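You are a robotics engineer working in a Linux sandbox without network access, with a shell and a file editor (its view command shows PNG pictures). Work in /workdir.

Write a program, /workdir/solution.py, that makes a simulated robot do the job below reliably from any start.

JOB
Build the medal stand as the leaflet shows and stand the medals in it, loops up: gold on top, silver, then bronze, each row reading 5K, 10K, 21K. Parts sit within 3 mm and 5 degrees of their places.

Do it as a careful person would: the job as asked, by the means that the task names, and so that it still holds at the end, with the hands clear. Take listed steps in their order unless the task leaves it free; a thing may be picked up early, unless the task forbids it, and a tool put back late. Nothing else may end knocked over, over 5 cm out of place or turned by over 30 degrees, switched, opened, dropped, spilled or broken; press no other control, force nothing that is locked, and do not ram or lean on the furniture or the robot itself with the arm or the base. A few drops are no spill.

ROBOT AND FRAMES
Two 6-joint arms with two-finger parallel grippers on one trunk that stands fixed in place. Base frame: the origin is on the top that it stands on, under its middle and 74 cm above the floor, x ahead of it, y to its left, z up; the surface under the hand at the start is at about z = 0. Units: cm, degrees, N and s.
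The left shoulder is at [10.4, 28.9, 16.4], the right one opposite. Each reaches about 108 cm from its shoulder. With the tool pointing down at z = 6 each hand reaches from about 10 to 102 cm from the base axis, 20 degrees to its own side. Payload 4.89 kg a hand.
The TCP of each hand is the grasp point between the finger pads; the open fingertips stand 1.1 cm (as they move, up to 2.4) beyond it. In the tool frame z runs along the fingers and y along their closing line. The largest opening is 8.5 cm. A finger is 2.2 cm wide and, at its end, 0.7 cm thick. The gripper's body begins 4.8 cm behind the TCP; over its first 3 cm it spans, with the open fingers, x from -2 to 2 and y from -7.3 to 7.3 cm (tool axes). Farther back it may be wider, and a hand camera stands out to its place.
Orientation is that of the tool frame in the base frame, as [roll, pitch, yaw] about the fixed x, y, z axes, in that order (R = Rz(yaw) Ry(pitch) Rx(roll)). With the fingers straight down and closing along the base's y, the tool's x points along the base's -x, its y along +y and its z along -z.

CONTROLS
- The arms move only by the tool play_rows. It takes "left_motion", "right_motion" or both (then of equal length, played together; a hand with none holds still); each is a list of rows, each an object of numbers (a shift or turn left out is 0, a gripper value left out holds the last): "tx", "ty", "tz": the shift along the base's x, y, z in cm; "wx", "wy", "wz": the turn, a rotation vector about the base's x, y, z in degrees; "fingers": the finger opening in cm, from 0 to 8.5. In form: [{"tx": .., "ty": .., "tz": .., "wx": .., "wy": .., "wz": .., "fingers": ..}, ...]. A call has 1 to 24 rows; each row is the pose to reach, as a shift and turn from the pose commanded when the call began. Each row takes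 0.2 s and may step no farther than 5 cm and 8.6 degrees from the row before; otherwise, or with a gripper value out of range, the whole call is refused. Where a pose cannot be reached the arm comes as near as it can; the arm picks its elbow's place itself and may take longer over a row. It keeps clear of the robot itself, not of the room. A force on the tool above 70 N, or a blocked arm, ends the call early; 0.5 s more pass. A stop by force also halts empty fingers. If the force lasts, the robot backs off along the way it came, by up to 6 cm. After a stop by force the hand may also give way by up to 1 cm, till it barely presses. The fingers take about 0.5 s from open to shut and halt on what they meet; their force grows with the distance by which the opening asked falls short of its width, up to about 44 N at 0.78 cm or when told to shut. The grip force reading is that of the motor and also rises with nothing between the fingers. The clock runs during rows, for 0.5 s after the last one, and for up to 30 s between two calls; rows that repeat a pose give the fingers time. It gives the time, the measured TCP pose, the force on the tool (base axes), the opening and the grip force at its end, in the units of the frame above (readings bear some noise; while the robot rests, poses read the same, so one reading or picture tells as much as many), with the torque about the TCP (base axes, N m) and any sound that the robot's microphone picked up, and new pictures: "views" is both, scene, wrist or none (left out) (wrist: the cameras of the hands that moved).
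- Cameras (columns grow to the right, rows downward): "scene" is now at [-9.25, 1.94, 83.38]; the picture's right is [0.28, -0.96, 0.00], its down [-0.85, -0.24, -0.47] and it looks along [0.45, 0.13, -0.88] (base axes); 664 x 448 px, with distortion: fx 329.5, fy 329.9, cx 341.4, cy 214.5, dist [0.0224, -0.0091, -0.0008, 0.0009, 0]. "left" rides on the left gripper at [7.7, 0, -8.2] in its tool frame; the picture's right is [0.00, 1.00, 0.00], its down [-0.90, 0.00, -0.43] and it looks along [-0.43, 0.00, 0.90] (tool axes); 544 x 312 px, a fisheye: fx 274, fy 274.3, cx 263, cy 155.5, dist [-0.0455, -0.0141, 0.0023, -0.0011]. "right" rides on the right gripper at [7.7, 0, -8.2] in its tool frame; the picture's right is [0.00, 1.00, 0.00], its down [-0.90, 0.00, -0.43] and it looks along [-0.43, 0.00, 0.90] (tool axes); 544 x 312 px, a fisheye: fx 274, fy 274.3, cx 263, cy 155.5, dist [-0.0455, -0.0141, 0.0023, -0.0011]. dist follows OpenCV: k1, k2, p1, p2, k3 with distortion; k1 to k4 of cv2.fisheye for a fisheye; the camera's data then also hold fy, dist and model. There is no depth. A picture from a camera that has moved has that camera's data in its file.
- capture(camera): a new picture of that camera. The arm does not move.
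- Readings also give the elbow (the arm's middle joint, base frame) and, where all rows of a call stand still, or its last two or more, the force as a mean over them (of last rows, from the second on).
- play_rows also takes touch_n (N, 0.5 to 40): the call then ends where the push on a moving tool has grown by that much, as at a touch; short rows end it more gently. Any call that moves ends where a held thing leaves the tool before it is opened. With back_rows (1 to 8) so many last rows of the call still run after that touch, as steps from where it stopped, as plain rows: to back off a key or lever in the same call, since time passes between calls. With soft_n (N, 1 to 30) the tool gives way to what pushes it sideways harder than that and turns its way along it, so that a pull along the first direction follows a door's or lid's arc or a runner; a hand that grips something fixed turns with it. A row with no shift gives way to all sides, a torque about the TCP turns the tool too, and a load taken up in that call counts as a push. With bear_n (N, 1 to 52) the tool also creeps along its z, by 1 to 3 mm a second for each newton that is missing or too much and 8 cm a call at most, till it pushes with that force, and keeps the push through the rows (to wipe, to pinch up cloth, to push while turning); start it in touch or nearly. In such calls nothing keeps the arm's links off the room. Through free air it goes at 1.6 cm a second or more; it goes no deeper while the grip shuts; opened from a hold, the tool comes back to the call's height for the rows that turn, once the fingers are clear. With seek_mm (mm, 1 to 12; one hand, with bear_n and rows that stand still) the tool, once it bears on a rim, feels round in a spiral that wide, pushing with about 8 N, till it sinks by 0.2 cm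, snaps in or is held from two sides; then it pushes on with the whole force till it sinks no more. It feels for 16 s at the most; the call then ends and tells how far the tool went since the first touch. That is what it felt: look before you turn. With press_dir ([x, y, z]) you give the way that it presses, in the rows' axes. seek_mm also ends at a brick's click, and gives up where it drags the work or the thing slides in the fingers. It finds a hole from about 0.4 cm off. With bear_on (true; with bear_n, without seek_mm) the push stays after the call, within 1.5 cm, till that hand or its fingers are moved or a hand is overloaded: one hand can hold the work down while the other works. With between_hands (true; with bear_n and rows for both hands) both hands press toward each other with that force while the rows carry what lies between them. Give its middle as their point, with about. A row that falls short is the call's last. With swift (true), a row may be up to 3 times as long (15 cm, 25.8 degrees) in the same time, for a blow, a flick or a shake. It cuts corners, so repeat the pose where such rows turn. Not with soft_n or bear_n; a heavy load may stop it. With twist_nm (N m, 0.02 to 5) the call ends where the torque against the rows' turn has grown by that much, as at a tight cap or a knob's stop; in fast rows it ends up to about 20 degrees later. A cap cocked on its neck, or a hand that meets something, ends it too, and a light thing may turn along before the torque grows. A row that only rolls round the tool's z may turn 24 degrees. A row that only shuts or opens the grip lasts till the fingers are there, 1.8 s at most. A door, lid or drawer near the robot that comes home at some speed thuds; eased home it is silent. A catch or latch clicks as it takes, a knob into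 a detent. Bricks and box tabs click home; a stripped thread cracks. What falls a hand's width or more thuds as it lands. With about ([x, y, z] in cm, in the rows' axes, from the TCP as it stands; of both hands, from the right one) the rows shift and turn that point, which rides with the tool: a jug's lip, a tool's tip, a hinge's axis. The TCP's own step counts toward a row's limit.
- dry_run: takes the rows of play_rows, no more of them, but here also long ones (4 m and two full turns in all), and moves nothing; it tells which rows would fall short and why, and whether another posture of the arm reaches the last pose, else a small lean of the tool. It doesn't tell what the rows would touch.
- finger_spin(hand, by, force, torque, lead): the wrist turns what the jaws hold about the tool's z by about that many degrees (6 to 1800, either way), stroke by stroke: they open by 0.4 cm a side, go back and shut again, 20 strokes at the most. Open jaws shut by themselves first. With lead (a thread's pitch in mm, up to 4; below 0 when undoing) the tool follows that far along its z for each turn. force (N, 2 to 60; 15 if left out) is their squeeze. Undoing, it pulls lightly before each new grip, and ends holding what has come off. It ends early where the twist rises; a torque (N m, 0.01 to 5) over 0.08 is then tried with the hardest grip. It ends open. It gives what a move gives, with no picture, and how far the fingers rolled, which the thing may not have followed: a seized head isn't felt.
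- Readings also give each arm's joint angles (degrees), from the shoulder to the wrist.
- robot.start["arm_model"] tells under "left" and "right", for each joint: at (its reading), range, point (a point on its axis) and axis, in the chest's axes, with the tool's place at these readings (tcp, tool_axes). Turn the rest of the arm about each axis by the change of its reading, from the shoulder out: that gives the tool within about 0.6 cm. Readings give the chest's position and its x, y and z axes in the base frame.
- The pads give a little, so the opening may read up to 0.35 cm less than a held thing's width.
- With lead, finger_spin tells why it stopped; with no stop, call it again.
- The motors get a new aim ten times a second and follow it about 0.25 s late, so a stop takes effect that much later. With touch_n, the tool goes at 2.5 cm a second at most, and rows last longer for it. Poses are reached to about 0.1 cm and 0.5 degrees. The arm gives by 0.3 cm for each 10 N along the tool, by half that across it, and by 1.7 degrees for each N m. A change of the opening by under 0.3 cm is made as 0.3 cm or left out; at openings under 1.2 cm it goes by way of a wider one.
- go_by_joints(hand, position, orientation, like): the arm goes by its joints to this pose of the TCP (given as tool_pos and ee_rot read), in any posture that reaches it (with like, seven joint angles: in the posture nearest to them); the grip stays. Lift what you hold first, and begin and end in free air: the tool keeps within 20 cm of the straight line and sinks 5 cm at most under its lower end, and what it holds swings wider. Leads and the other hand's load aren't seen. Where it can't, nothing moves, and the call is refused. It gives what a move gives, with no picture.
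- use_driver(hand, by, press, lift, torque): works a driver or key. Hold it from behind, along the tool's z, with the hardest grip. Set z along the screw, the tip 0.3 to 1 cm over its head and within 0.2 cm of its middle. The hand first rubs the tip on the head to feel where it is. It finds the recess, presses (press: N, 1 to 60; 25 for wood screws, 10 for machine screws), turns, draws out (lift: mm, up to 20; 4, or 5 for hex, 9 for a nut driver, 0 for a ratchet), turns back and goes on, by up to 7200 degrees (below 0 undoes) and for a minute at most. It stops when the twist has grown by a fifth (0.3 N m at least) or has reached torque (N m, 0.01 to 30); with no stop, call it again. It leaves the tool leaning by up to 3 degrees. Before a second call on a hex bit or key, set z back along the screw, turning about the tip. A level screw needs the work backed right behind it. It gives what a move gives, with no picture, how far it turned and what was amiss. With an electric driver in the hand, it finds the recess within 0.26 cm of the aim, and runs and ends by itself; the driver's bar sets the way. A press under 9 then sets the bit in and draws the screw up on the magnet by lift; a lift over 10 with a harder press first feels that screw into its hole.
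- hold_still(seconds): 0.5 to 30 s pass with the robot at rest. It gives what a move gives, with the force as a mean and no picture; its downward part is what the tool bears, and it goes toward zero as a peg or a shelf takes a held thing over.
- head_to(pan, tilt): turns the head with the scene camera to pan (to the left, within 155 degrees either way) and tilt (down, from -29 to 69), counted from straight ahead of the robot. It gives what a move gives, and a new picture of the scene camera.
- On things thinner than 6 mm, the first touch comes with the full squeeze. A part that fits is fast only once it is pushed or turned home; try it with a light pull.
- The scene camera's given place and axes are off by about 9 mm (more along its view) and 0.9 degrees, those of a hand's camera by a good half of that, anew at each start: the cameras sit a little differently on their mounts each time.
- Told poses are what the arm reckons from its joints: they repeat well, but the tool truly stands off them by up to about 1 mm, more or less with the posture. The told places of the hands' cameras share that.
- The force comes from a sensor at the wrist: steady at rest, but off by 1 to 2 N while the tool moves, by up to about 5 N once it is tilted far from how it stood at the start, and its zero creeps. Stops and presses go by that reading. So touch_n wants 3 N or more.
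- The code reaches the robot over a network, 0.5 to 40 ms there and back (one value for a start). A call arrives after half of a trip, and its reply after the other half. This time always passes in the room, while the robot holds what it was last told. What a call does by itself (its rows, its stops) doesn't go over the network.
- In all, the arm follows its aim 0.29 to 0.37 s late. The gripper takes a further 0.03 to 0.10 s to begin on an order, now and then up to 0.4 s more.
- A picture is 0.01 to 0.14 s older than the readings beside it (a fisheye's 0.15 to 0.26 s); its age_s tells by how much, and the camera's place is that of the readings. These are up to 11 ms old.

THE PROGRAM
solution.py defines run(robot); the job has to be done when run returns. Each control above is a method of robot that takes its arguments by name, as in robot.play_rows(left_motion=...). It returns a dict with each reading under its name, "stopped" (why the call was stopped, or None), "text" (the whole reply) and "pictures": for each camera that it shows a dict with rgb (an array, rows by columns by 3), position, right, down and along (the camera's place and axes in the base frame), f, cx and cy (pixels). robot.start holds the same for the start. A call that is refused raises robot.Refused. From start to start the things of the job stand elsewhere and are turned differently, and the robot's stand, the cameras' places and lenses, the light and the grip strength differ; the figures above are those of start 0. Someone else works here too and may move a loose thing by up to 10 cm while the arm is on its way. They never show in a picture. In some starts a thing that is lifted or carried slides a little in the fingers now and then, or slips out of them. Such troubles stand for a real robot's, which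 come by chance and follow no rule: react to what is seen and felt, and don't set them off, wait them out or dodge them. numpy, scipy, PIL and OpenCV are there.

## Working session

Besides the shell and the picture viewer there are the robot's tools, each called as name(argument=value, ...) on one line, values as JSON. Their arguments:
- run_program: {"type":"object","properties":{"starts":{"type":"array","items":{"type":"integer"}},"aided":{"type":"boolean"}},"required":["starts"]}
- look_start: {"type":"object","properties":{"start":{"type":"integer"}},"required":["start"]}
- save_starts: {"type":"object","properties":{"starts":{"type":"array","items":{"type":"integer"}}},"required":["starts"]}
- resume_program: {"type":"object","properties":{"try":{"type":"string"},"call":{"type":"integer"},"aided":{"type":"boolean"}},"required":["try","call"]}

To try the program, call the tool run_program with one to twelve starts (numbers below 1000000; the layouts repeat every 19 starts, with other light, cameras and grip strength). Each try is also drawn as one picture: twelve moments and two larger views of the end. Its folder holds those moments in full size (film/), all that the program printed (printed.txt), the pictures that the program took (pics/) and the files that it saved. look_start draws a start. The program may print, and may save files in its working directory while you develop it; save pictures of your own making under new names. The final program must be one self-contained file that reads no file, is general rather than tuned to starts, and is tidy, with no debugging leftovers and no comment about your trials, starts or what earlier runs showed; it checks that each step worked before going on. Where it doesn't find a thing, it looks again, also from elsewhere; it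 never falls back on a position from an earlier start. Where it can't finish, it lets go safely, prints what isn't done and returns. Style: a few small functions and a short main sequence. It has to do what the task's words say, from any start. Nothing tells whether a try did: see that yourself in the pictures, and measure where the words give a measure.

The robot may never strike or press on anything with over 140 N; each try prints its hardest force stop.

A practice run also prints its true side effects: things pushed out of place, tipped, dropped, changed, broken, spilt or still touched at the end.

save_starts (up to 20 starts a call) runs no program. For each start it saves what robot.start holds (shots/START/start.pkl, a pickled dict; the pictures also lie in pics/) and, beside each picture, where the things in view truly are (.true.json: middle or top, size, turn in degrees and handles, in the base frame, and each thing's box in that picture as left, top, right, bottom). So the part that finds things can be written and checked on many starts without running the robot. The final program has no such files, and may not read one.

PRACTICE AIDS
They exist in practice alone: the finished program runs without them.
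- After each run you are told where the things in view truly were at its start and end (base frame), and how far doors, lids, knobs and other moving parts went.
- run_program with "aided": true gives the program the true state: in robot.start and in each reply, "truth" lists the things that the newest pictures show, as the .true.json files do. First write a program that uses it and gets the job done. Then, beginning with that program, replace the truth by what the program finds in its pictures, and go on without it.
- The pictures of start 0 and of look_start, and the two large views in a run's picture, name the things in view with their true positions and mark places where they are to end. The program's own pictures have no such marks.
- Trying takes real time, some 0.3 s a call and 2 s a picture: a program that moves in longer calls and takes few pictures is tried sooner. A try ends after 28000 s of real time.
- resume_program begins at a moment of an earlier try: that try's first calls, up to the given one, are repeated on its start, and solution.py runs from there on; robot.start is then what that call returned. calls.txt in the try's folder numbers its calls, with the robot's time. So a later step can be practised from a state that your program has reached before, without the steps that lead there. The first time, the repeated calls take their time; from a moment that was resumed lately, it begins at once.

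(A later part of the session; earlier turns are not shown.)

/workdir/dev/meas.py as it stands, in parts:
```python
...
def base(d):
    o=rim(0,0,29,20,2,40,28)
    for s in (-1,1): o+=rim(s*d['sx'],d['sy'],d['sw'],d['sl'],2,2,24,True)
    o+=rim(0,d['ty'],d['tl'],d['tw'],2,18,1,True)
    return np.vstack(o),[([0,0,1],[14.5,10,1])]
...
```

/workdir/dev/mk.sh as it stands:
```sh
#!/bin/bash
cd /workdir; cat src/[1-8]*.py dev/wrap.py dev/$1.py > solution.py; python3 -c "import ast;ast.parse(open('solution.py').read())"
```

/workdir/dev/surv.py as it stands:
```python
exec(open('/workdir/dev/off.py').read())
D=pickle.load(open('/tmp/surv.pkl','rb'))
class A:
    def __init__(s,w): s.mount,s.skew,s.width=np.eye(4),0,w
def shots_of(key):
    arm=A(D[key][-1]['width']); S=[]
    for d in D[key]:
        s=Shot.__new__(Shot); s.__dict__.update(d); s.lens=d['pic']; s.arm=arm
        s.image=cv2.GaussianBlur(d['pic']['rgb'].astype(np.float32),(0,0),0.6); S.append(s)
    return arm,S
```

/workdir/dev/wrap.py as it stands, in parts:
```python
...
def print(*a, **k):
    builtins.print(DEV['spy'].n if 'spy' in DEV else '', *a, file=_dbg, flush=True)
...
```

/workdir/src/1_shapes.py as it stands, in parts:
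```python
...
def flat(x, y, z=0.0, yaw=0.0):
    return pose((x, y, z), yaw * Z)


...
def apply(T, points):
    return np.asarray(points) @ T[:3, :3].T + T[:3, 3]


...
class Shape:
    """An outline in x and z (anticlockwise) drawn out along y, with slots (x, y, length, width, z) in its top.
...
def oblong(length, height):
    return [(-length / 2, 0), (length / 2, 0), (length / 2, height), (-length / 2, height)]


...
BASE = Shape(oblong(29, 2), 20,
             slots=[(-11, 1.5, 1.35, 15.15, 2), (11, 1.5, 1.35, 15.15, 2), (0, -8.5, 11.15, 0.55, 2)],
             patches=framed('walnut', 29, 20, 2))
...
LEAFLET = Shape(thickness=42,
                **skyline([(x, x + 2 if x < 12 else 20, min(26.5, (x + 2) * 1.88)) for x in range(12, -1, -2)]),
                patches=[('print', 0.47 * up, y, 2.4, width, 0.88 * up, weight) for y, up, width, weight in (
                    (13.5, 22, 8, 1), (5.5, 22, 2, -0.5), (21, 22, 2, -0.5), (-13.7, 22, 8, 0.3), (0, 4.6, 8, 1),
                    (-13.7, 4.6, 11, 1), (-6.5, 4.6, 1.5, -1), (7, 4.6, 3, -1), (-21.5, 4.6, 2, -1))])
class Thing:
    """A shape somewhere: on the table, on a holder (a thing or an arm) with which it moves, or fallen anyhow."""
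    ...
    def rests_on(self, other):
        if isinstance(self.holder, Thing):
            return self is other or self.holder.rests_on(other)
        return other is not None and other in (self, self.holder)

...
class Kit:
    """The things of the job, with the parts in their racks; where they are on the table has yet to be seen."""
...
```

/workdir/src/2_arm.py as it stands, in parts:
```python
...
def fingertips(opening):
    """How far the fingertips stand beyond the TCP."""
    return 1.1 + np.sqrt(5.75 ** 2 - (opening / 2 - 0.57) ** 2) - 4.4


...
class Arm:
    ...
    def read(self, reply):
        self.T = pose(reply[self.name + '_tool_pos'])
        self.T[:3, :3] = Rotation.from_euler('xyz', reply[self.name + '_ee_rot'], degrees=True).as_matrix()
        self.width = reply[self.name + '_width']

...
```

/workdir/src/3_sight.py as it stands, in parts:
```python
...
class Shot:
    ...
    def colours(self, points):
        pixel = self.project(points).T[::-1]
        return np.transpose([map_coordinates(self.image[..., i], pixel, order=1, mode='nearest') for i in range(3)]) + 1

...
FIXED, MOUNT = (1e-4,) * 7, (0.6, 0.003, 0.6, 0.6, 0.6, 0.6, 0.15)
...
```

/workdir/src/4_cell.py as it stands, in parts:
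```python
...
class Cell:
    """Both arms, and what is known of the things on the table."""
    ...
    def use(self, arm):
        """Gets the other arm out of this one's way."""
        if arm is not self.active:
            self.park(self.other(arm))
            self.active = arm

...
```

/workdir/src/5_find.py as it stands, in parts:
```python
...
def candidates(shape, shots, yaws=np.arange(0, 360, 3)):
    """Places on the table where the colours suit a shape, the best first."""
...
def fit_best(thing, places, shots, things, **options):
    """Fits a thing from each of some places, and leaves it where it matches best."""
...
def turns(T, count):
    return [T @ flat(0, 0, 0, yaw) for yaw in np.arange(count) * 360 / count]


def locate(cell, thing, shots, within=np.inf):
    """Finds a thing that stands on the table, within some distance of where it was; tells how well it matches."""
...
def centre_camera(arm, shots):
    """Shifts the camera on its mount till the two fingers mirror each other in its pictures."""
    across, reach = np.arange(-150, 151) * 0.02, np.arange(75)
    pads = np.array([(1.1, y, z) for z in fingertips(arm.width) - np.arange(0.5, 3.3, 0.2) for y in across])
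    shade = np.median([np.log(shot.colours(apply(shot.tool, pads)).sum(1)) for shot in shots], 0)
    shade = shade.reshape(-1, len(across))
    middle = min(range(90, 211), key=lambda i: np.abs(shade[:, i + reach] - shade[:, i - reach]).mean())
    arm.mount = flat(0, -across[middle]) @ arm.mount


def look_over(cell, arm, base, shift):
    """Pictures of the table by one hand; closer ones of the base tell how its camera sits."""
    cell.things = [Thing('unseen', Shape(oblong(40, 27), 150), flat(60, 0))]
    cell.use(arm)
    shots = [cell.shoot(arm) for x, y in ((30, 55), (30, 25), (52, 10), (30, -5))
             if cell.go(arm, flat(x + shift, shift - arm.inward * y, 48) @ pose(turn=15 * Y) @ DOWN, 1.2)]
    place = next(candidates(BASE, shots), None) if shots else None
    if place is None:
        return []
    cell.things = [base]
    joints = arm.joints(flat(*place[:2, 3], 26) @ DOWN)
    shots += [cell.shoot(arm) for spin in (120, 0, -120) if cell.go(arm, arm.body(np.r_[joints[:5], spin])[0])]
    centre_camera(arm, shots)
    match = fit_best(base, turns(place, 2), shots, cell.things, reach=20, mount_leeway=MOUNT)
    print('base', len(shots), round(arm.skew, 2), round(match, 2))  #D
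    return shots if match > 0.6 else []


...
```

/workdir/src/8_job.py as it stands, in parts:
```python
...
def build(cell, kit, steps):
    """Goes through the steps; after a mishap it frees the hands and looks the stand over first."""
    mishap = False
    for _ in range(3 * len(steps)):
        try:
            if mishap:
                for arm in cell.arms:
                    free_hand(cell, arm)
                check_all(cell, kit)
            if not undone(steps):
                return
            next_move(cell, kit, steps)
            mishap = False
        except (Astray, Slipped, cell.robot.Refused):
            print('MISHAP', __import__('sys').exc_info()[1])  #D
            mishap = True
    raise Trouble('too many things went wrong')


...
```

View /tmp/o.png

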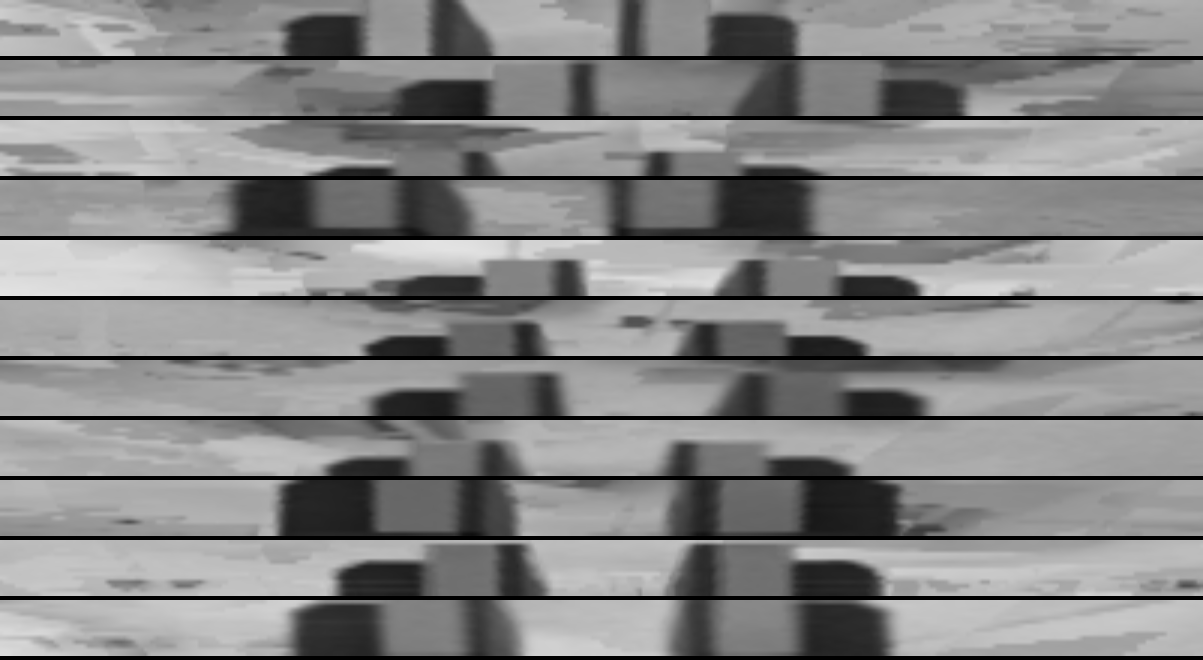

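```bash
cd /workdir; cat > dev/t77.py <<'EOF'
exec(open('/workdir/dev/surv.py').read())
V=[(75,0.5,3.3),(130,0.5,3.3),(140,0.5,4.1),(140,1.1,4.5),(140,0.5,5.1),(170,0.5,4.5),(170,1.5,5.1)]
res=[]
for key in D:
    arm,S=shots_of(key); row=[]
    across=np.arange(-230,231)*0.02; zs=np.arange(0.5,5.2,0.2)
    pads=np.array([(1.1,y,z) for z in fingertips(arm.width)-zs for y in across])
    full=np.median([np.log(s.colours(apply(s.tool,pads)).sum(1)) for s in S],0).reshape(-1,len(across))
    for R,a,b in V:
        shade=full[(zs>a-.01)&(zs<b-.01)]
        reach=np.arange(R); idx=np.arange(170,291)
        c=np.array([np.abs(shade[:,i+reach]-shade[:,i-reach]).mean() for i in idx]); b=c.argmin()
        second=c[np.abs(np.arange(len(c))-b)>25].min()
        row+=[(across[idx[b]],c[b]/second)]
    res.append(row)
a=np.array(res)
for k,v in enumerate(V): 
    d=a[:,k,0]-a[:,0,0]; ok=np.abs(d)<0.5
    print(v,np.sort(a[:,k,1])[-5:],np.sort(np.abs(d))[-4:],d[ok].mean().round(4),d[ok].std().round(4))
EOF
python3 dev/t77.py
```

```text
(75, 0.5, 3.3) [0.827 0.828 0.913 0.927 0.953] [0. 0. 0. 0.] 0.0 0.0
(130, 0.5, 3.3) [0.621 0.649 0.697 0.75  0.824] [0.02 0.02 0.02 1.38] 0.001 0.0094
(140, 0.5, 4.1) [0.513 0.527 0.568 0.635 0.776] [0.02 0.02 0.02 1.38] 0.0016 0.0107
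(140, 1.1, 4.5) [0.452 0.462 0.486 0.617 0.656] [0.02 0.04 0.04 1.38] 0.003 0.0127
(140, 0.5, 5.1) [0.455 0.491 0.531 0.58  0.613] [0.02 0.04 0.04 1.38] 0.0034 0.0127
(170, 0.5, 4.5) [0.42  0.473 0.473 0.516 0.606] [0.02 0.02 0.04 1.38] 0.0026 0.0118
(170, 1.5, 5.1) [0.346 0.364 0.366 0.473 0.491] [0.02 0.04 0.04 1.38] 0.0043 0.0131
```

```bash
cd /workdir; python3 - <<'EOF'
p='src/5_find.py'; s=open(p).read()
s=s.replace("across, reach = np.arange(-150, 151) * 0.02, np.arange(75)","across, reach = np.arange(-230, 231) * 0.02, np.arange(170)")
s=s.replace("np.arange(0.5, 3.3, 0.2) for y in across","np.arange(1, 5, 0.2) for y in across")
s=s.replace("min(range(90, 211), key","min(range(170, 291), key")
s=s.replace("""    cell.things = [Thing('unseen', Shape(oblong(40, 27), 150), flat(60, 0))]
    cell.use(arm)
""","""    cell.things = [Thing('unseen', Shape(oblong(40, 27), 150), flat(60, 0))]
    arm.mount, arm.skew = np.eye(4), 0
    cell.use(arm)
""")
open(p,'w').write(s)
EOF
diff old/src_v12/5_find.py src/5_find.py
cat > dev/t78.py <<'EOF'
exec(open('/workdir/dev/surv.py').read())
import builtins
_p=builtins.print
def print(*a,**k): pass
starts=sorted({k[0] for k in D if (k[0],'left') in D and (k[0],'right') in D})[int(sys.argv[1])::2]
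for st in starts:
    class C:
        boxes=Cell.boxes
    cell=C(); kit=Kit(); allS=[]; ms=[]; pl=[]; sk=[]
    for name in('right','left'):
        arm,S=shots_of((st,name)); cell.things=[kit.base]
        place=next(candidates(BASE,S[:4])); centre_camera(arm,S)
        ms.append(fit_best(kit.base,turns(place,2),S,cell.things,reach=20,mount_leeway=MOUNT)); allS+=S; pl.append(kit.base.T); sk.append(arm.skew)
    cell.things=[kit.base]+[Thing('leaflet',LEAFLET,T) for T in itertools.islice(candidates(LEAFLET,allS,np.arange(-60,61,3)),1)]
    for thing in [kit.side_rack,kit.medal_rack]+kit.rails:
        cell.things+=[t for t in kit.all if t.rests_on(thing)]
        ms.append(locate(cell,thing,allS))
    _p(st,np.round(ms,2),np.round(sk,2),round(norm((pl[0]-pl[1])[:3,3]),2),'LOW' if min(ms)<0.68 else '',flush=True)
EOF
(OMP_NUM_THREADS=1 python3 dev/t78.py 0 > /tmp/s0.txt 2>&1 &  OMP_NUM_THREADS=1 python3 dev/t78.py 1 > /tmp/s1.txt 2>&1; wait); sort -n /tmp/s0.txt /tmp/s1.txt
```

```text
78,79c78,79
<     across, reach = np.arange(-150, 151) * 0.02, np.arange(75)
<     pads = np.array([(1.1, y, z) for z in fingertips(arm.width) - np.arange(0.5, 3.3, 0.2) for y in across])
---
>     across, reach = np.arange(-230, 231) * 0.02, np.arange(170)
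>     pads = np.array([(1.1, y, z) for z in fingertips(arm.width) - np.arange(1, 5, 0.2) for y in across])
82c82
<     middle = min(range(90, 211), key=lambda i: np.abs(shade[:, i + reach] - shade[:, i - reach]).mean())
---
>     middle = min(range(170, 291), key=lambda i: np.abs(shade[:, i + reach] - shade[:, i - reach]).mean())
88a89
>     arm.mount, arm.skew = np.eye(4), 0
0 [0.92 0.97 0.84 0.75 0.88 0.85 0.91] [0.16 0.1 ] 0.09 
1 [0.97 0.96 0.9  0.76 0.94 0.94 0.91] [0.12 0.01] 0.06 
2 [1.   0.98 0.91 0.78 0.91 0.88 0.95] [-0.01  0.01] 0.04 
3 [0.97 0.98 0.9  0.76 0.9  0.87 0.92] [ 0.1  -0.02] 0.08 
4 [0.98 0.98 0.9  0.77 0.93 0.9  0.95] [-0.01 -0.14] 0.07 
5 [0.98 0.98 0.87 0.82 0.91 0.9  0.93] [-0.05  0.04] 0.07 
6 [0.98 0.96 0.87 0.8  0.89 0.95 0.95] [-0.03 -0.04] 0.03 
7 [0.99 0.98 0.86 0.75 0.88 0.87 0.93] [0.18 0.23] 0.01 
8 [0.96 0.98 0.87 0.77 0.92 0.93 0.93] [-0.12  0.03] 0.08 
9 [0.99 0.95 0.87 0.8  0.91 0.93 0.88] [0.05 0.2 ] 0.12 
11 [0.99 0.97 0.88 0.75 0.91 0.92 0.94] [-0.02  0.13] 0.1 
13 [0.96 0.97 0.9  0.76 0.94 0.95 0.91] [0.04 0.04] 0.03 
14 [0.99 0.97 0.89 0.71 0.86 0.93 0.92] [ 0.01 -0.06] 0.02 
15 [0.97 0.99 0.92 0.74 0.93 0.95 0.84] [ 0.11 -0.01] 0.02 
16 [0.96 0.96 0.89 0.72 0.95 0.86 0.96] [ 0.11 -0.04] 0.1 
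17 [0.98 0.98 0.86 0.74 0.87 0.92 0.91] [-0.04 -0.1 ] 0.16 
18 [0.99 0.99 0.79 0.72 0.75 0.69 0.7 ] [ 0.17 -0.06] 0.17 
20 [0.96 0.97 0.85 0.69 0.91 0.92 0.87] [0.1  0.05] 0.14 
21 [0.99 0.98 0.91 0.75 0.91 0.9  0.95] [-0.02  0.07] 0.06 
23 [0.97 0.97 0.9  0.74 0.94 0.9  0.95] [ 0.02 -0.01] 0.03 
24 [0.98 0.98 0.82 0.81 0.83 0.79 0.82] [0.12 0.13] 0.03 
25 [0.99 0.97 0.88 0.81 0.9  0.95 0.94] [0.03 0.03] 0.14 
26 [0.98 0.98 0.85 0.74 0.89 0.89 0.88] [-0.02  0.25] 0.12 
28 [0.98 0.99 0.87 0.77 0.94 0.93 0.94] [0.11 0.07] 0.09 
29 [0.97 0.96 0.88 0.76 0.93 0.95 0.92] [0.05 0.02] 0.08 
30 [0.99 0.98 0.82 0.74 0.87 0.93 0.92] [-0.02 -0.14] 0.13 
36 [0.98 0.98 0.92 0.74 0.88 0.93 0.87] [ 0.11 -0.06] 0.08 
1007 [1.   0.95 0.88 0.77 0.88 0.86 0.9 ] [ 0.12 -0.01] 0.04 
1008 [0.96 0.96 0.91 0.74 0.91 0.95 0.86] [-0.11  0.03] 0.06 
1009 [1.   0.98 0.87 0.77 0.89 0.88 0.94] [-0.02 -0.09] 0.02 
1010 [0.96 0.98 0.9  0.73 0.9  0.88 0.93] [ 0.01 -0.05] 0.04 
1011 [0.97 0.99 0.89 0.77 0.92 0.92 0.94] [0.05 0.  ] 0.04 
1012 [0.98 0.98 0.89 0.79 0.93 0.89 0.91] [ 0.09 -0.03] 0.03 
1013 [0.99 0.96 0.89 0.8  0.94 0.96 0.89] [0.08 0.04] 0.04 
1014 [0.98 0.98 0.89 0.76 0.91 0.89 0.92] [0.07 0.04] 0.04 
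1015 [0.99 0.98 0.91 0.79 0.89 0.93 0.93] [ 0.03 -0.01] 0.02 
1016 [0.97 0.98 0.86 0.8  0.94 0.88 0.93] [-0.07 -0.03] 0.08 
1017 [0.99 0.98 0.82 0.75 0.9  0.87 0.89] [ 0.17 -0.19] 0.14 
1018 [0.97 0.96 0.87 0.77 0.9  0.94 0.96] [ 0.36 -0.03] 0.02 
1019 [0.99 0.98 0.87 0.74 0.95 0.95 0.89] [0.21 0.23] 0.08 
1020 [0.97 0.96 0.88 0.74 0.9  0.92 0.88] [0.06 0.07] 0.09 
1021 [0.99 0.97 0.89 0.72 0.84 0.9  0.91] [ 0.05 -0.01] 0.09 
1022 [0.99 0.97 0.89 0.75 0.94 0.92 0.8 ] [0.12 0.07] 0.07 
1023 [0.99 0.97 0.76 0.68 0.81 0.69 0.76] [ 0.05 -0.54] 0.22 
1024 [0.97 0.97 0.88 0.79 0.87 0.92 0.9 ] [0.09 0.09] 0.02 
1025 [0.98 0.99 0.86 0.73 0.92 0.87 0.9 ] [-0.04 -0.02] 0.02 
1026 [0.99 0.98 0.91 0.77 0.89 0.89 0.93] [-0.01  0.06] 0.08 
1027 [0.98 0.96 0.9  0.73 0.92 0.95 0.89] [ 0.08 -0.14] 0.03 
1028 [0.97 0.98 0.88 0.77 0.89 0.88 0.95] [0.06 0.06] 0.04 
1029 [0.96 0.97 0.9  0.76 0.9  0.89 0.93] [-0.02 -0.06] 0.07 
1030 [0.96 0.97 0.89 0.77 0.93 0.91 0.93] [0.16 0.04] 0.09 
1031 [0.98 0.95 0.87 0.81 0.9  0.89 0.91] [-0.04 -0.01] 0.01 
1032 [0.98 0.96 0.9  0.78 0.89 0.95 0.95] [-0.02  0.01] 0.04 
1033 [0.99 0.99 0.9  0.76 0.88 0.88 0.94] [0.14 0.02] 0.09 
1034 [0.97 0.99 0.87 0.8  0.88 0.94 0.93] [0.08 0.04] 0.14 
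1035 [0.99 0.99 0.83 0.72 0.92 0.91 0.85] [-0.   -0.08] 0.14 
1036 [0.99 0.97 0.86 0.77 0.91 0.91 0.94] [ 0.11 -0.04] 0.04 
1037 [0.99 0.99 0.88 0.78 0.85 0.9  0.85] [ 0.15 -0.04] 0.12 
1038 [0.98 0.98 0.9  0.75 0.95 0.9  0.96] [0.12 0.09] 0.03 
1039 [0.98 0.98 0.9  0.75 0.94 0.94 0.84] [ 0.09 -0.01] 0.04 
1040 [0.99 0.98 0.9  0.76 0.83 0.92 0.95] [0.09 0.01] 0.01 
1041 [0.97 0.98 0.9  0.74 0.93 0.94 0.81] [0.07 0.13] 0.12 
1042 [1.   0.99 0.89 0.74 0.85 0.92 0.95] [0.14 0.  ] 0.06 
1043 [0.98 0.97 0.91 0.8  0.89 0.92 0.93] [ 0.05 -0.04] 0.09 
1044 [0.99 0.99 0.88 0.79 0.93 0.88 0.92] [-0.1  -0.08] 0.08 
1045 [0.98 0.97 0.85 0.77 0.87 0.92 0.44] [ 0.06 -0.01] 0.12 LOW
1046 [0.99 0.99 0.86 0.73 0.85 0.92 0.89] [ 0.06 -0.13] 0.09 
1047 [0.99 0.98 0.85 0.77 0.9  0.88 0.92] [0.02 0.03] 0.07 
1048 [0.97 0.98 0.9  0.77 0.9  0.9  0.94] [0.15 0.05] 0.01 
1049 [0.96 0.97 0.88 0.81 0.93 0.92 0.94] [-0.    0.01] 0.07 
1050 [0.99 0.98 0.88 0.82 0.9  0.86 0.91] [-0.04 -0.13] 0.02 
1051 [0.97 0.96 0.86 0.74 0.92 0.91 0.8 ] [0.01 0.16] 0.18 
1052 [0.97 0.99 0.82 0.78 0.83 0.81 0.83] [0.1  0.09] 0.18 
1053 [0.96 0.97 0.89 0.8  0.89 0.94 0.94] [-0.04 -0.03] 0.05 
1054 [0.98 0.99 0.86 0.8  0.93 0.92 0.87] [ 0.12 -0.02] 0.04 
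1055 [0.99 0.97 0.91 0.76 0.89 0.94 0.87] [0.07 0.05] 0.02 
1056 [0.99 0.99 0.89 0.76 0.89 0.9  0.94] [-0.01 -0.17] 0.07 
1057 [0.99 0.98 0.88 0.71 0.94 0.94 0.9 ] [ 0.08 -0.04] 0.07 
1058 [0.99 0.99 0.88 0.79 0.91 0.92 0.92] [-0.13 -0.1 ] 0.14 
1059 [0.99 0.97 0.9  0.77 0.88 0.93 0.92] [-0.03 -0.02] 0.02 
1060 [0.99 0.97 0.87 0.79 0.92 0.93 0.87] [0.   0.12] 0.04 
```

```bash
cd /workdir; cat src/7_handle.py
```

```text
# ---------------------------------------------------------------- choosing grips

HOVER, LIFT, SNUG, SLANT = 7, 3, 0.25, 5


class Grip:
    """A tool pose in a part's frame, from where the fingertips are; the width that it holds; how awkward it is."""

    def __init__(self, tips, width, cost):
        self.T, self.width, self.cost = tips @ flat(0, 0, -fingertips(width)), width, cost
        self.opening = width + (0.8 if 2 < width < 3 else 1.2)

    def balls(self):
        return moved_balls(self.T, np.r_[finger_balls(self.width), finger_balls(self.opening), HAND_BALLS])


def face_grips(shape):
    tilts = 0, 12, -12, 24, -24, 36, -36
    for (i, (x, z, angle)), tilt, flip in itertools.product(enumerate(shape.holds), tilts, (0, 180)):
        rise = 1.1 * abs(np.sin(np.radians(tilt)))
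        tips = pose((x, 0, z), angle * Y) @ flat(0, 0, rise, flip) @ pose(turn=tilt * Y) @ DOWN
        yield Grip(tips, shape.thickness, abs(tilt) / 30 + 0.5 * (i > 0))


def on_corner(tilt):
    """From a spot on a surface to the fingertips that stand on it with this tilt."""
    return pose(turn=tilt * Y) @ flat(1.1 * np.sign(tilt), 0)


def rim_grips(shape):
    tilts, depth = (0,) if shape is SIDE else (0, 25, -25, 50, -50), min(shape.thickness / 2, 0.8)
    for (x, z, angle, width), face, tilt, flip in itertools.product(shape.pinches, (90, -90), tilts, (90, -90)):
        tips = pose((x, 0, z), -angle * Y) @ pose(turn=face * X) @ flat(0, 0, depth, flip) @ on_corner(tilt)
        yield Grip(tips, width, 0.5 + abs(tilt) / 25 + abs(x) / 8)


def backed(T, distance=HOVER):
    return T @ flat(0, 0, -distance)


def room_at(cell, arm, part, T, grip, *others):
    """The room that an arm has to hold a part at this pose or the others, and to come and go."""
    tool = T @ grip.T
    poses = [tool, backed(tool), raised(tool, HOVER)] + [other @ grip.T for other in others]
    room = -1 if tool[2, 2] > -0.3 else cell.clearance(arm, [arm.joints(P) for P in poses], part=part)
    if room > 0:
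        stages = (0, grip.width), (0, grip.opening), (1.5, grip.opening), (3, grip.opening)
        fingers = np.vstack([moved_balls(backed(tool, back), np.r_[finger_balls(opening), link_balls(opening)])
                             for back, opening in stages])
        caution = 0.3 * part.fallen * min(2, cell.failures[part, arm] + cell.failures[part, cell.other(arm)])
        boxes = [(middle, half + caution * (X + Y)) for middle, half in cell.boxes(part)]
        room = min(room, 1 + 5 * box_gap(fingers, boxes), 3 + 6 * (fingers[:, 2] - fingers[:, 3]).min())
    return min(room, 1.5)


def picks(cell, part):
    """The arms and grips with which a part can be taken up, and their room."""
    found = [(room_at(cell, arm, part, part.T, grip), arm, grip) for arm in cell.arms
             for grip in (*face_grips(part.shape), *rim_grips(part.shape))]
    return best_first((room - grip.cost - cell.doubt(part, arm), arm, grip, room)
                      for room, arm, grip in found if room > 0)


def landings(cell, part, seat, options):
    """Those of some arms and grips that can put a part in a seat, each with the way round that it goes in."""
    yaws = (0,) if any(t.holder is part for t in cell.things) else seat.yaws
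    found = [(min(room, room_at(cell, arm, part, seat.at(yaw), grip, entry(part, seat.at(yaw)))), arm, grip, yaw)
             for arm, grip, room in options for yaw in yaws if grip.width == part.shape.thickness]
    return best_first((room - grip.cost - cell.doubt(part, arm) + 0.3 * (arm is cell.active) - yaw / 900,
                       arm, grip, yaw) for room, arm, grip, yaw in found if room > 0)


def hover(seat, yaw, grip):
    return raised(seat.at(yaw) @ grip, seat.depth + 3)


def entry(part, T):
    """The pose in which a part enters its seat: a side dips its tall end, a little short of the slot's end."""
    end = part.shape.length / 2
    return T @ flat(end - 0.4, 0) @ pose(turn=SLANT * Y) @ flat(-end, 0) if part.shape is SIDE else T


def carry(cell, arm, part, grip, start, goal):
    """The route by which an arm would carry a part in a grip."""
    return cell.route(arm, start, goal, cell.load(part, grip), part=part)


def direct_ways(cell, part, seat):
    """Arms, grips and ways round by which one hand can take a part to a seat, with the poses on the way."""
    for arm, grip, yaw in landings(cell, part, seat, picks(cell, part))[:12]:
        route = carry(cell, arm, part, grip.T, raised(part.T @ grip.T, LIFT), hover(seat, yaw, grip.T))
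        if route:
            going_in = [T @ grip.T for T in (entry(part, seat.at(yaw)), raised(seat.at(yaw), -0.6))]
            yield arm, grip, yaw, thinned(route[0], 18) + going_in


def second_grips(cell, giver, part, grip, seat):
    """The grips by which the other hand could take a part over and seat it, with the way round."""
    free = [(cell.other(giver), second, 1.5) for second in face_grips(part.shape)
            if ball_gap(second.balls(), grip.balls()) > 0.2]
    return landings(cell, part, seat, free)[:8]


def meetings(cell, giver, part, grip, seat):
    """Poses in the air where the other hand can take a part over, with its grip and the way round for the seat."""
    for taker, second, yaw in second_grips(cell, giver, part, grip, seat):
        between, level, found = grip.T[:3, 2] + second.T[:3, 2] + 1e-6, pose(-hub(part.shape)), []
        axis = np.cross(between, -Z)
        level = pose(turn=axis / norm(axis) * np.degrees(np.arctan2(norm(axis), -between[2]))) @ level
        for x, y, z, spin in itertools.product((32, 46), (-18, 0, 18), (22, 34), range(0, 360, 20)):
            T = flat(x, y, z, spin) @ level
            giving, taking = ([arm.joints(P) for P in (T @ G, backed(T @ G))]
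                              for arm, G in ((giver, grip.T), (taker, second.T)))
            room = cell.clearance(giver, giving, cell.load(part, grip.T), part=part)
            if room > 0.5:
                room = min(room,
                           cell.clearance(taker, taking, partner=np.vstack(giver.body(giving[0])[1:]), part=part), 3)
                found.append((room - np.abs(np.array([giving[0], taking[0]])[:, 3:5]).max() / 30 - z / 20, T, room))
        for T, room in best_first(found)[:4]:
            if room > 0.5 and carry(cell, taker, part, second.T, T @ second.T, hover(seat, yaw, second.T)):
                yield T, second, yaw


def ways(cell, part, seat):
    """The direct ways; then, with no way round as yet, those by both hands, or any that gets a fallen part out."""
    yield from direct_ways(cell, part, seat)
    firsts = ((giver, grip) for giver, grip, _ in picks(cell, part) if second_grips(cell, giver, part, grip, seat))
    for giver, grip in itertools.islice(firsts, 12):
        if any(carry(cell, giver, part, grip.T, raised(part.T @ grip.T, LIFT), T @ grip.T)
               for T, _, _ in meetings(cell, giver, part, grip, seat)):
            yield giver, grip, None, []
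    if part.fallen:
        yield from ((arm, grip, None, []) for arm, grip, _ in picks(cell, part)[:6])


def free_spots(cell, part, attitude=np.eye(4)):
    """Seats on the bare table with room for a part in some attitude, those in the middle of it first."""
    boxes, found = cell.boxes(part), []
    attitude = raised(attitude, -apply(attitude, part.shape.edges[:, :3])[:, 2].min())
    for x, y, yaw in itertools.product(range(16, 57, 5), cell.walls[1] - np.arange(20, 121, 5), range(0, 180, 30)):
        T = flat(x, y, 0, yaw) @ attitude
        balls = outline_balls(part.shape, T)
        from_arms = min(norm(balls[:, :2] - arm.foot[:2], axis=1).min() for arm in cell.arms)
        is_handy = balls[:, 0].min() > 10 and balls[:, 0].max() < 62 and from_arms > 16
        if is_handy and box_gap(balls, boxes) > (2 if part.shape is RAIL else 6):
            found.append((-norm((x - 35, y)), Seat(None, T)))
    return [seat for seat, in best_first(found)]


# ---------------------------------------------------------------- handling parts

def grasp(arm, part, grip, is_there=lambda: True):
    """Lowers the hovering hand round a part and shuts it if the part is still there, or comes back empty."""
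    goal, on_rim = part.T @ grip.T, grip.width != part.shape.thickness
    stretch = fingertips(grip.width) - fingertips(grip.opening)
    stopped = arm.move(backed(goal, 1.5), step=1, rest=0, touch_n=6) or \
        arm.move(backed(goal, -(stretch + 0.6) * on_rim), step=0.15 if on_rim else 0.4, touch_n=4)
    short = -(inv(goal) @ arm.T)[2, 3]
    if short < 0.6 and is_there():
        if on_rim:
            arm.move(backed(goal, short + stretch - 0.03 if stopped else -0.4), rest=1)
        arm.play([arm.T] * 2, grip.width - 1 if on_rim else 0)
    print(' take', round(short, 2), arm.width)  #D
    if abs(arm.width - grip.width) > 0.27 + grip.width / 30:
        arm.play([arm.T] * 2, grip.opening)
        arm.move(backed(arm.T), step=1.5)
        raise Astray('the fingers did not get hold of it')
    off = inv(goal) @ arm.T
    part.place, part.holder = inv(grip.T @ flat(off[0, 3], 0, off[2, 3])), arm
    part.fallen, arm.gripped = False, arm.width


def let_go(arm, opening):
    arm.gripped = 0
    arm.play([arm.T] * 2, opening)
    arm.move(backed(arm.T), step=1.5, rest=0)


def reach(cell, part, options):
    """Brings a hand over a part by the first of these ways that is open."""
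    for arm, grip, yaw, onward in options:
        cell.use(arm)
        if cell.go(arm, backed(part.T @ grip.T), grip.opening) and arm.can_play([part.T @ grip.T] + onward):
            return arm, grip, yaw


def try_taking(cell, part, seat, sure):
    """Takes up a part in a way that leads to a seat, if there is one; unless sure of its place, it looks first."""
    def is_there():
        return part.fallen or look_at(cell, cell.shoot(arm), part) or sure
    way = reach(cell, part, ways(cell, part, seat))
    if way:
        arm, grip, yaw = way
        print(part.name, arm.name, turn_of(grip.T @ DOWN).round(), grip.width, yaw)  #D
        if not is_there():
            raise Astray('it is not there')
        grasp(arm, part, grip, lambda: part.holder or is_there())
        arm.move(raised(arm.T, LIFT), step=0.6, rest=0)
    return way


def take_up(cell, part, seat):
    """Takes up a part, following it if it was moved; returns the way to the seat, if there is one."""
    sure = part.fallen
    with contextlib.suppress(Astray):
        for _ in range(4):
            with contextlib.suppress(Astray):
                return try_taking(cell, part, seat, sure)
            cell.failures[part, cell.active] += 1
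            if sure:
                break
            sure = not find_moved(cell, part.root)
    part.lose()
    raise Astray(f'the {part.name} is not where it was')


def hand_over(cell, giver, part, grip, seat):
    """Passes a part to the other hand; returns that arm, its grip and the way round for the seat."""
    taker = cell.other(giver)
    for T, second, yaw in itertools.islice(meetings(cell, giver, part, grip, seat), 10):
        cell.park(taker)
        if cell.go(giver, T @ grip.T):
            before = part.place  #D
            fit(part, [cell.shoot(giver)], cell.things, (0.1, 0.1, 0.1, 4, 4, 4))
            print(' in hand', (inv(before) @ part.place)[:3, 3].round(2), turn_of(inv(before) @ part.place).round(1), T[:3, 3].round(), turn_of(second.T @ DOWN).round())  #D
            if cell.go(taker, backed(part.T @ second.T), second.opening) and taker.can_play([part.T @ second.T]):
                grasp(taker, part, second)
                let_go(giver, grip.opening)
                cell.use(taker)
                return taker, second, yaw
    raise Astray('the hands could not meet')


def feel(arm, part, T, rim):
    """Lowers the held part from above a rim toward a pose; tells how far above that pose it touches."""
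    goal = T @ inv(part.place)
    below = rim + 0.4 - (arm.T - goal)[2, 3]
    if below > -0.5:
        arm.play(line(arm.T, raised(arm.T, max(below, 0.2)), 0.7) + [raised(goal, rim + 0.4)] * 2)
    elif arm.move(raised(goal, rim + 0.6), step=0.4, touch_n=5):
        return (arm.T - goal)[2, 3]
    if not arm.move(raised(goal, -0.6), step=0.12, rest=1, touch_n=3.5):
        raise Astray('there is nothing under it')
    return (arm.T - goal)[2, 3]


def feel_round(arm, part, T, depth, nudges, snug):
    """Feels the held part into a slot near a pose, allowing for a slide in the fingers; tells whether it went in."""
    heights = {(0, 0): feel(arm, part, T, depth)}
    if heights[0, 0] > snug:
        slid = feel(arm, part, T @ flat(0.45, 0.45), heights[0, 0] + depth) - depth
        print(' slid', round(slid, 2))  #D
        if apply(part.T, part.shape.corners)[:, 2].max() - slid < apply(arm.T, fingertips(arm.width) * Z)[2]:
            raise Astray('something is in the way')
        if slid > 0.15:
            part.put(raised(part.T, -slid), arm)
            heights = {(0, 0): feel(arm, part, T, depth)}
    best = (0, 0)
    while heights[best] > snug and len(heights) < min(len(nudges), 9):
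        nudge = min((n for n in nudges if n not in heights), key=lambda n: norm(np.subtract(n, best)) + 0.1 * norm(n))
        heights[nudge] = feel(arm, part, T @ flat(*nudge), depth)
        if heights[nudge] < max(snug, heights[best] - 0.25):
            best = nudge
    print(' insert', {k: round(float(v), 2) for k, v in heights.items()})  #D
    if heights[best] > snug and feel(arm, part, T @ flat(*best), depth) > snug:
        arm.play([arm.T] * 3, bear_n=8, seek_mm=7, press_dir=[0, 0, -1])
        print(' seek', (inv(T) @ part.T)[:3, 3].round(2))  #D
    return -0.7 < (part.T - T)[2, 3] <= snug


NUDGES = [(x * 0.12, y * 0.12) for y in (0, -1, 1, -2, 2) for x in (0, -1, 1, -2, 2)]


def grip_lower(arm, part, distance):
    """Takes a new hold, lower down, on a part that stands."""
    T = part.T
    arm.play([arm.T] * 2, arm.width + 0.6)
    arm.move(raised(arm.T, -distance), step=0.4, touch_n=4)
    arm.play([arm.T] * 2, 0)
    part.put(T, arm)


def hook_in(arm, side, T, depth):
    """Dips a side's tall end into its slot, slides it to the slot's end and lays the side down.

    If the short end stays on the rim, the side turns in the fingers, and the hand has to turn further.
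    """
    as_taken, corner = side.place, flat(side.shape.length / 2, 0)
    if not feel_round(arm, side, entry(side, T), depth, NUDGES[::5], 0.65):
        return False
    side.put(raised(side.T, (T - side.T @ corner)[2, 3]), arm)
    slid = (arm.T @ as_taken - side.T)[2, 3]
    if slid > 0.8:
        grip_lower(arm, side, slid)
    level = (T @ inv(side.place))[2, 3]
    for slant in (SLANT, 4, 4):
        arm.move(raised(arm.T, 0.3), rest=0)
        arm.move(pose(T[:3, 0]) @ arm.T, step=0.1, rest=1, touch_n=4)
        hinge, pushed = flat(*(side.T @ corner)[:2, 3], T[2, 3], yaw_of(T)), pose(0.18 * T[:3, 0]) @ arm.T
        above = hinge @ pose(turn=-slant * Y) @ inv(hinge) @ pushed
        arm.play([pushed] + line(pushed, above, 0.15, 0.8) + line(above, raised(above, -0.9), 0.12), touch_n=12)
        print(' hook', True, *(inv(T @ corner) @ hinge)[:2, 3].round(2), round(arm.T[2, 3] - level, 2), turn_of(inv(T) @ side.T).round(1))  #D
        if arm.T[2, 3] < level + 0.18:
            return True
    return False


def insert(arm, part, T, depth):
    """Lowers the held part into its slot, or onto the table; tells whether it went in."""
    if not depth:
        return arm.move(raised(T @ inv(part.place), -2), step=0.3, touch_n=4)
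    return hook_in(arm, part, T, depth) if part.shape is SIDE else feel_round(arm, part, T, depth, NUDGES, SNUG)


def put(cell, arm, part, opening, seat, yaw):
    """Carries the held part to its seat, following that if it was moved, and leaves it there."""
    sure = not seat.holder
    for _ in range(4):
        try:
            if not cell.go(arm, hover(seat, yaw, inv(part.place))):
                break
            is_there = seat.holder and look_at(cell, cell.shoot(arm), seat.holder) or sure
            if is_there and insert(arm, part, seat.at(yaw), seat.depth):
                part.put(seat.at(0), seat.holder)
                return let_go(arm, opening)
        except Astray:
            pass
        arm.move(raised(arm.T, 4), step=0.8)
        if sure:
            break
        sure = not find_moved(cell, seat.holder.root)
    cell.failures[part, arm] += 1
    raise Astray(f'the {part.name} did not go in')


def bring(cell, part, seat):
    """Moves a part to a seat; tells whether there was a way."""
    way = take_up(cell, part, seat)
    if way:
        arm, grip, yaw = way if way[2] is not None else hand_over(cell, way[0], part, way[1], seat)
        put(cell, arm, part, grip.opening, seat, yaw)
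    return bool(way)


def better_places(cell, part):
    """Poses that a lying part can be slid to, and at which a hand has room to take it."""
    T, rim = part.T, moved_balls(raised(part.T, 0.4), part.shape.edges[:, :4] * (1, 1, 1, 0))
    for distance, bearing in itertools.product((3, 6, 10, 15), range(0, 360, 15)):
        shift = distance * flat(0, 0, 0, bearing)[:3, 0]
        if all(box_gap(moved_balls(pose(shift * share), rim), cell.boxes(part)) > 0 for share in (0.25, 0.5, 0.75, 1)):
            part.place = pose(shift) @ T
            count, part.place = len(picks(cell, part)), T
            if count:
                yield min(count, 8) - distance, pose(shift) @ T


def drag(cell, part):
    """Draws a lying part into the open with the fingertips on it; tells whether there was a way."""
    if abs(part.T[2, 1]) < 0.8 and part.shape is not RAIL:
        return False
    top = part.middle + part.shape.thickness / 2 * Z
    presses = [Grip(inv(part.T) @ flat(*top, yaw) @ DOWN @ on_corner(tilt), 0, abs(tilt) / 40)
               for yaw in range(0, 360, 30) for tilt in (0, 25, -25, 45, -45)]
    for T, in best_first(itertools.islice(better_places(cell, part), 8)):
        found = [(room_at(cell, arm, part, part.T, press, T), arm, press) for arm in cell.arms for press in presses]
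        way = reach(cell, part, best_first((room - press.cost, arm, press, 0, [T @ press.T])
                                           for room, arm, press in found if room > 0))
        if way:
            arm, press, _ = way
            if arm.move(backed(part.T @ press.T, -1), step=0.4, touch_n=4):
                arm.move(pose((T - part.T)[:3, 3]) @ arm.T, step=0.55, rest=1, bear_n=5, press_dir=[0, 0, -1])
            arm.move(backed(arm.T), step=1.5)
            part.place = T
            return True
    return False


def free_hand(cell, arm):
    """Lays down what a hand still holds; from then on it counts as fallen."""
    part, holds, arm.gripped = cell.held(arm), arm.width > arm.gripped - 0.25, 0
    if part and holds:
        cell.use(arm)
        grip = inv(part.place)
        roll = -90 * np.sign(grip[1, 2]) if abs(grip[1, 2]) > 0.5 else 180 * (grip[2, 2] > 0)
        spots = (spot.at(yaw) @ grip for spot in free_spots(cell, part, pose(turn=roll * X))[:60:3]
                 for yaw in spot.yaws)
        any(cell.go(arm, raised(T, 3)) for T in spots)
        arm.move(raised(arm.T, -arm.T[2, 3]), step=0.5, touch_n=5)
        part.lose()
        let_go(arm, min(arm.width + 1.5, 8.5))
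    elif part:
        part.lose()
        arm.move(raised(arm.T, max(0, 24 - arm.T[2, 3])), 1.2)
```

```bash
cd /workdir; python3 - <<'EOF'
p='src/8_job.py'; s=open(p).read()
s=s.replace("""        except (Astray, Slipped, cell.robot.Refused):
            print('MISHAP', __import__('sys').exc_info()[1])  #D
""","""        except (Astray, Slipped, cell.robot.Refused) as trouble:
            print(f'A part needs another try: {trouble}.')
""")
open(p,'w').write(s)
EOF
dev/mk.sh m1; df -h /workdir | tail -1
```

```text
/dev/vda        252G  6.7G   75G   9% /
```

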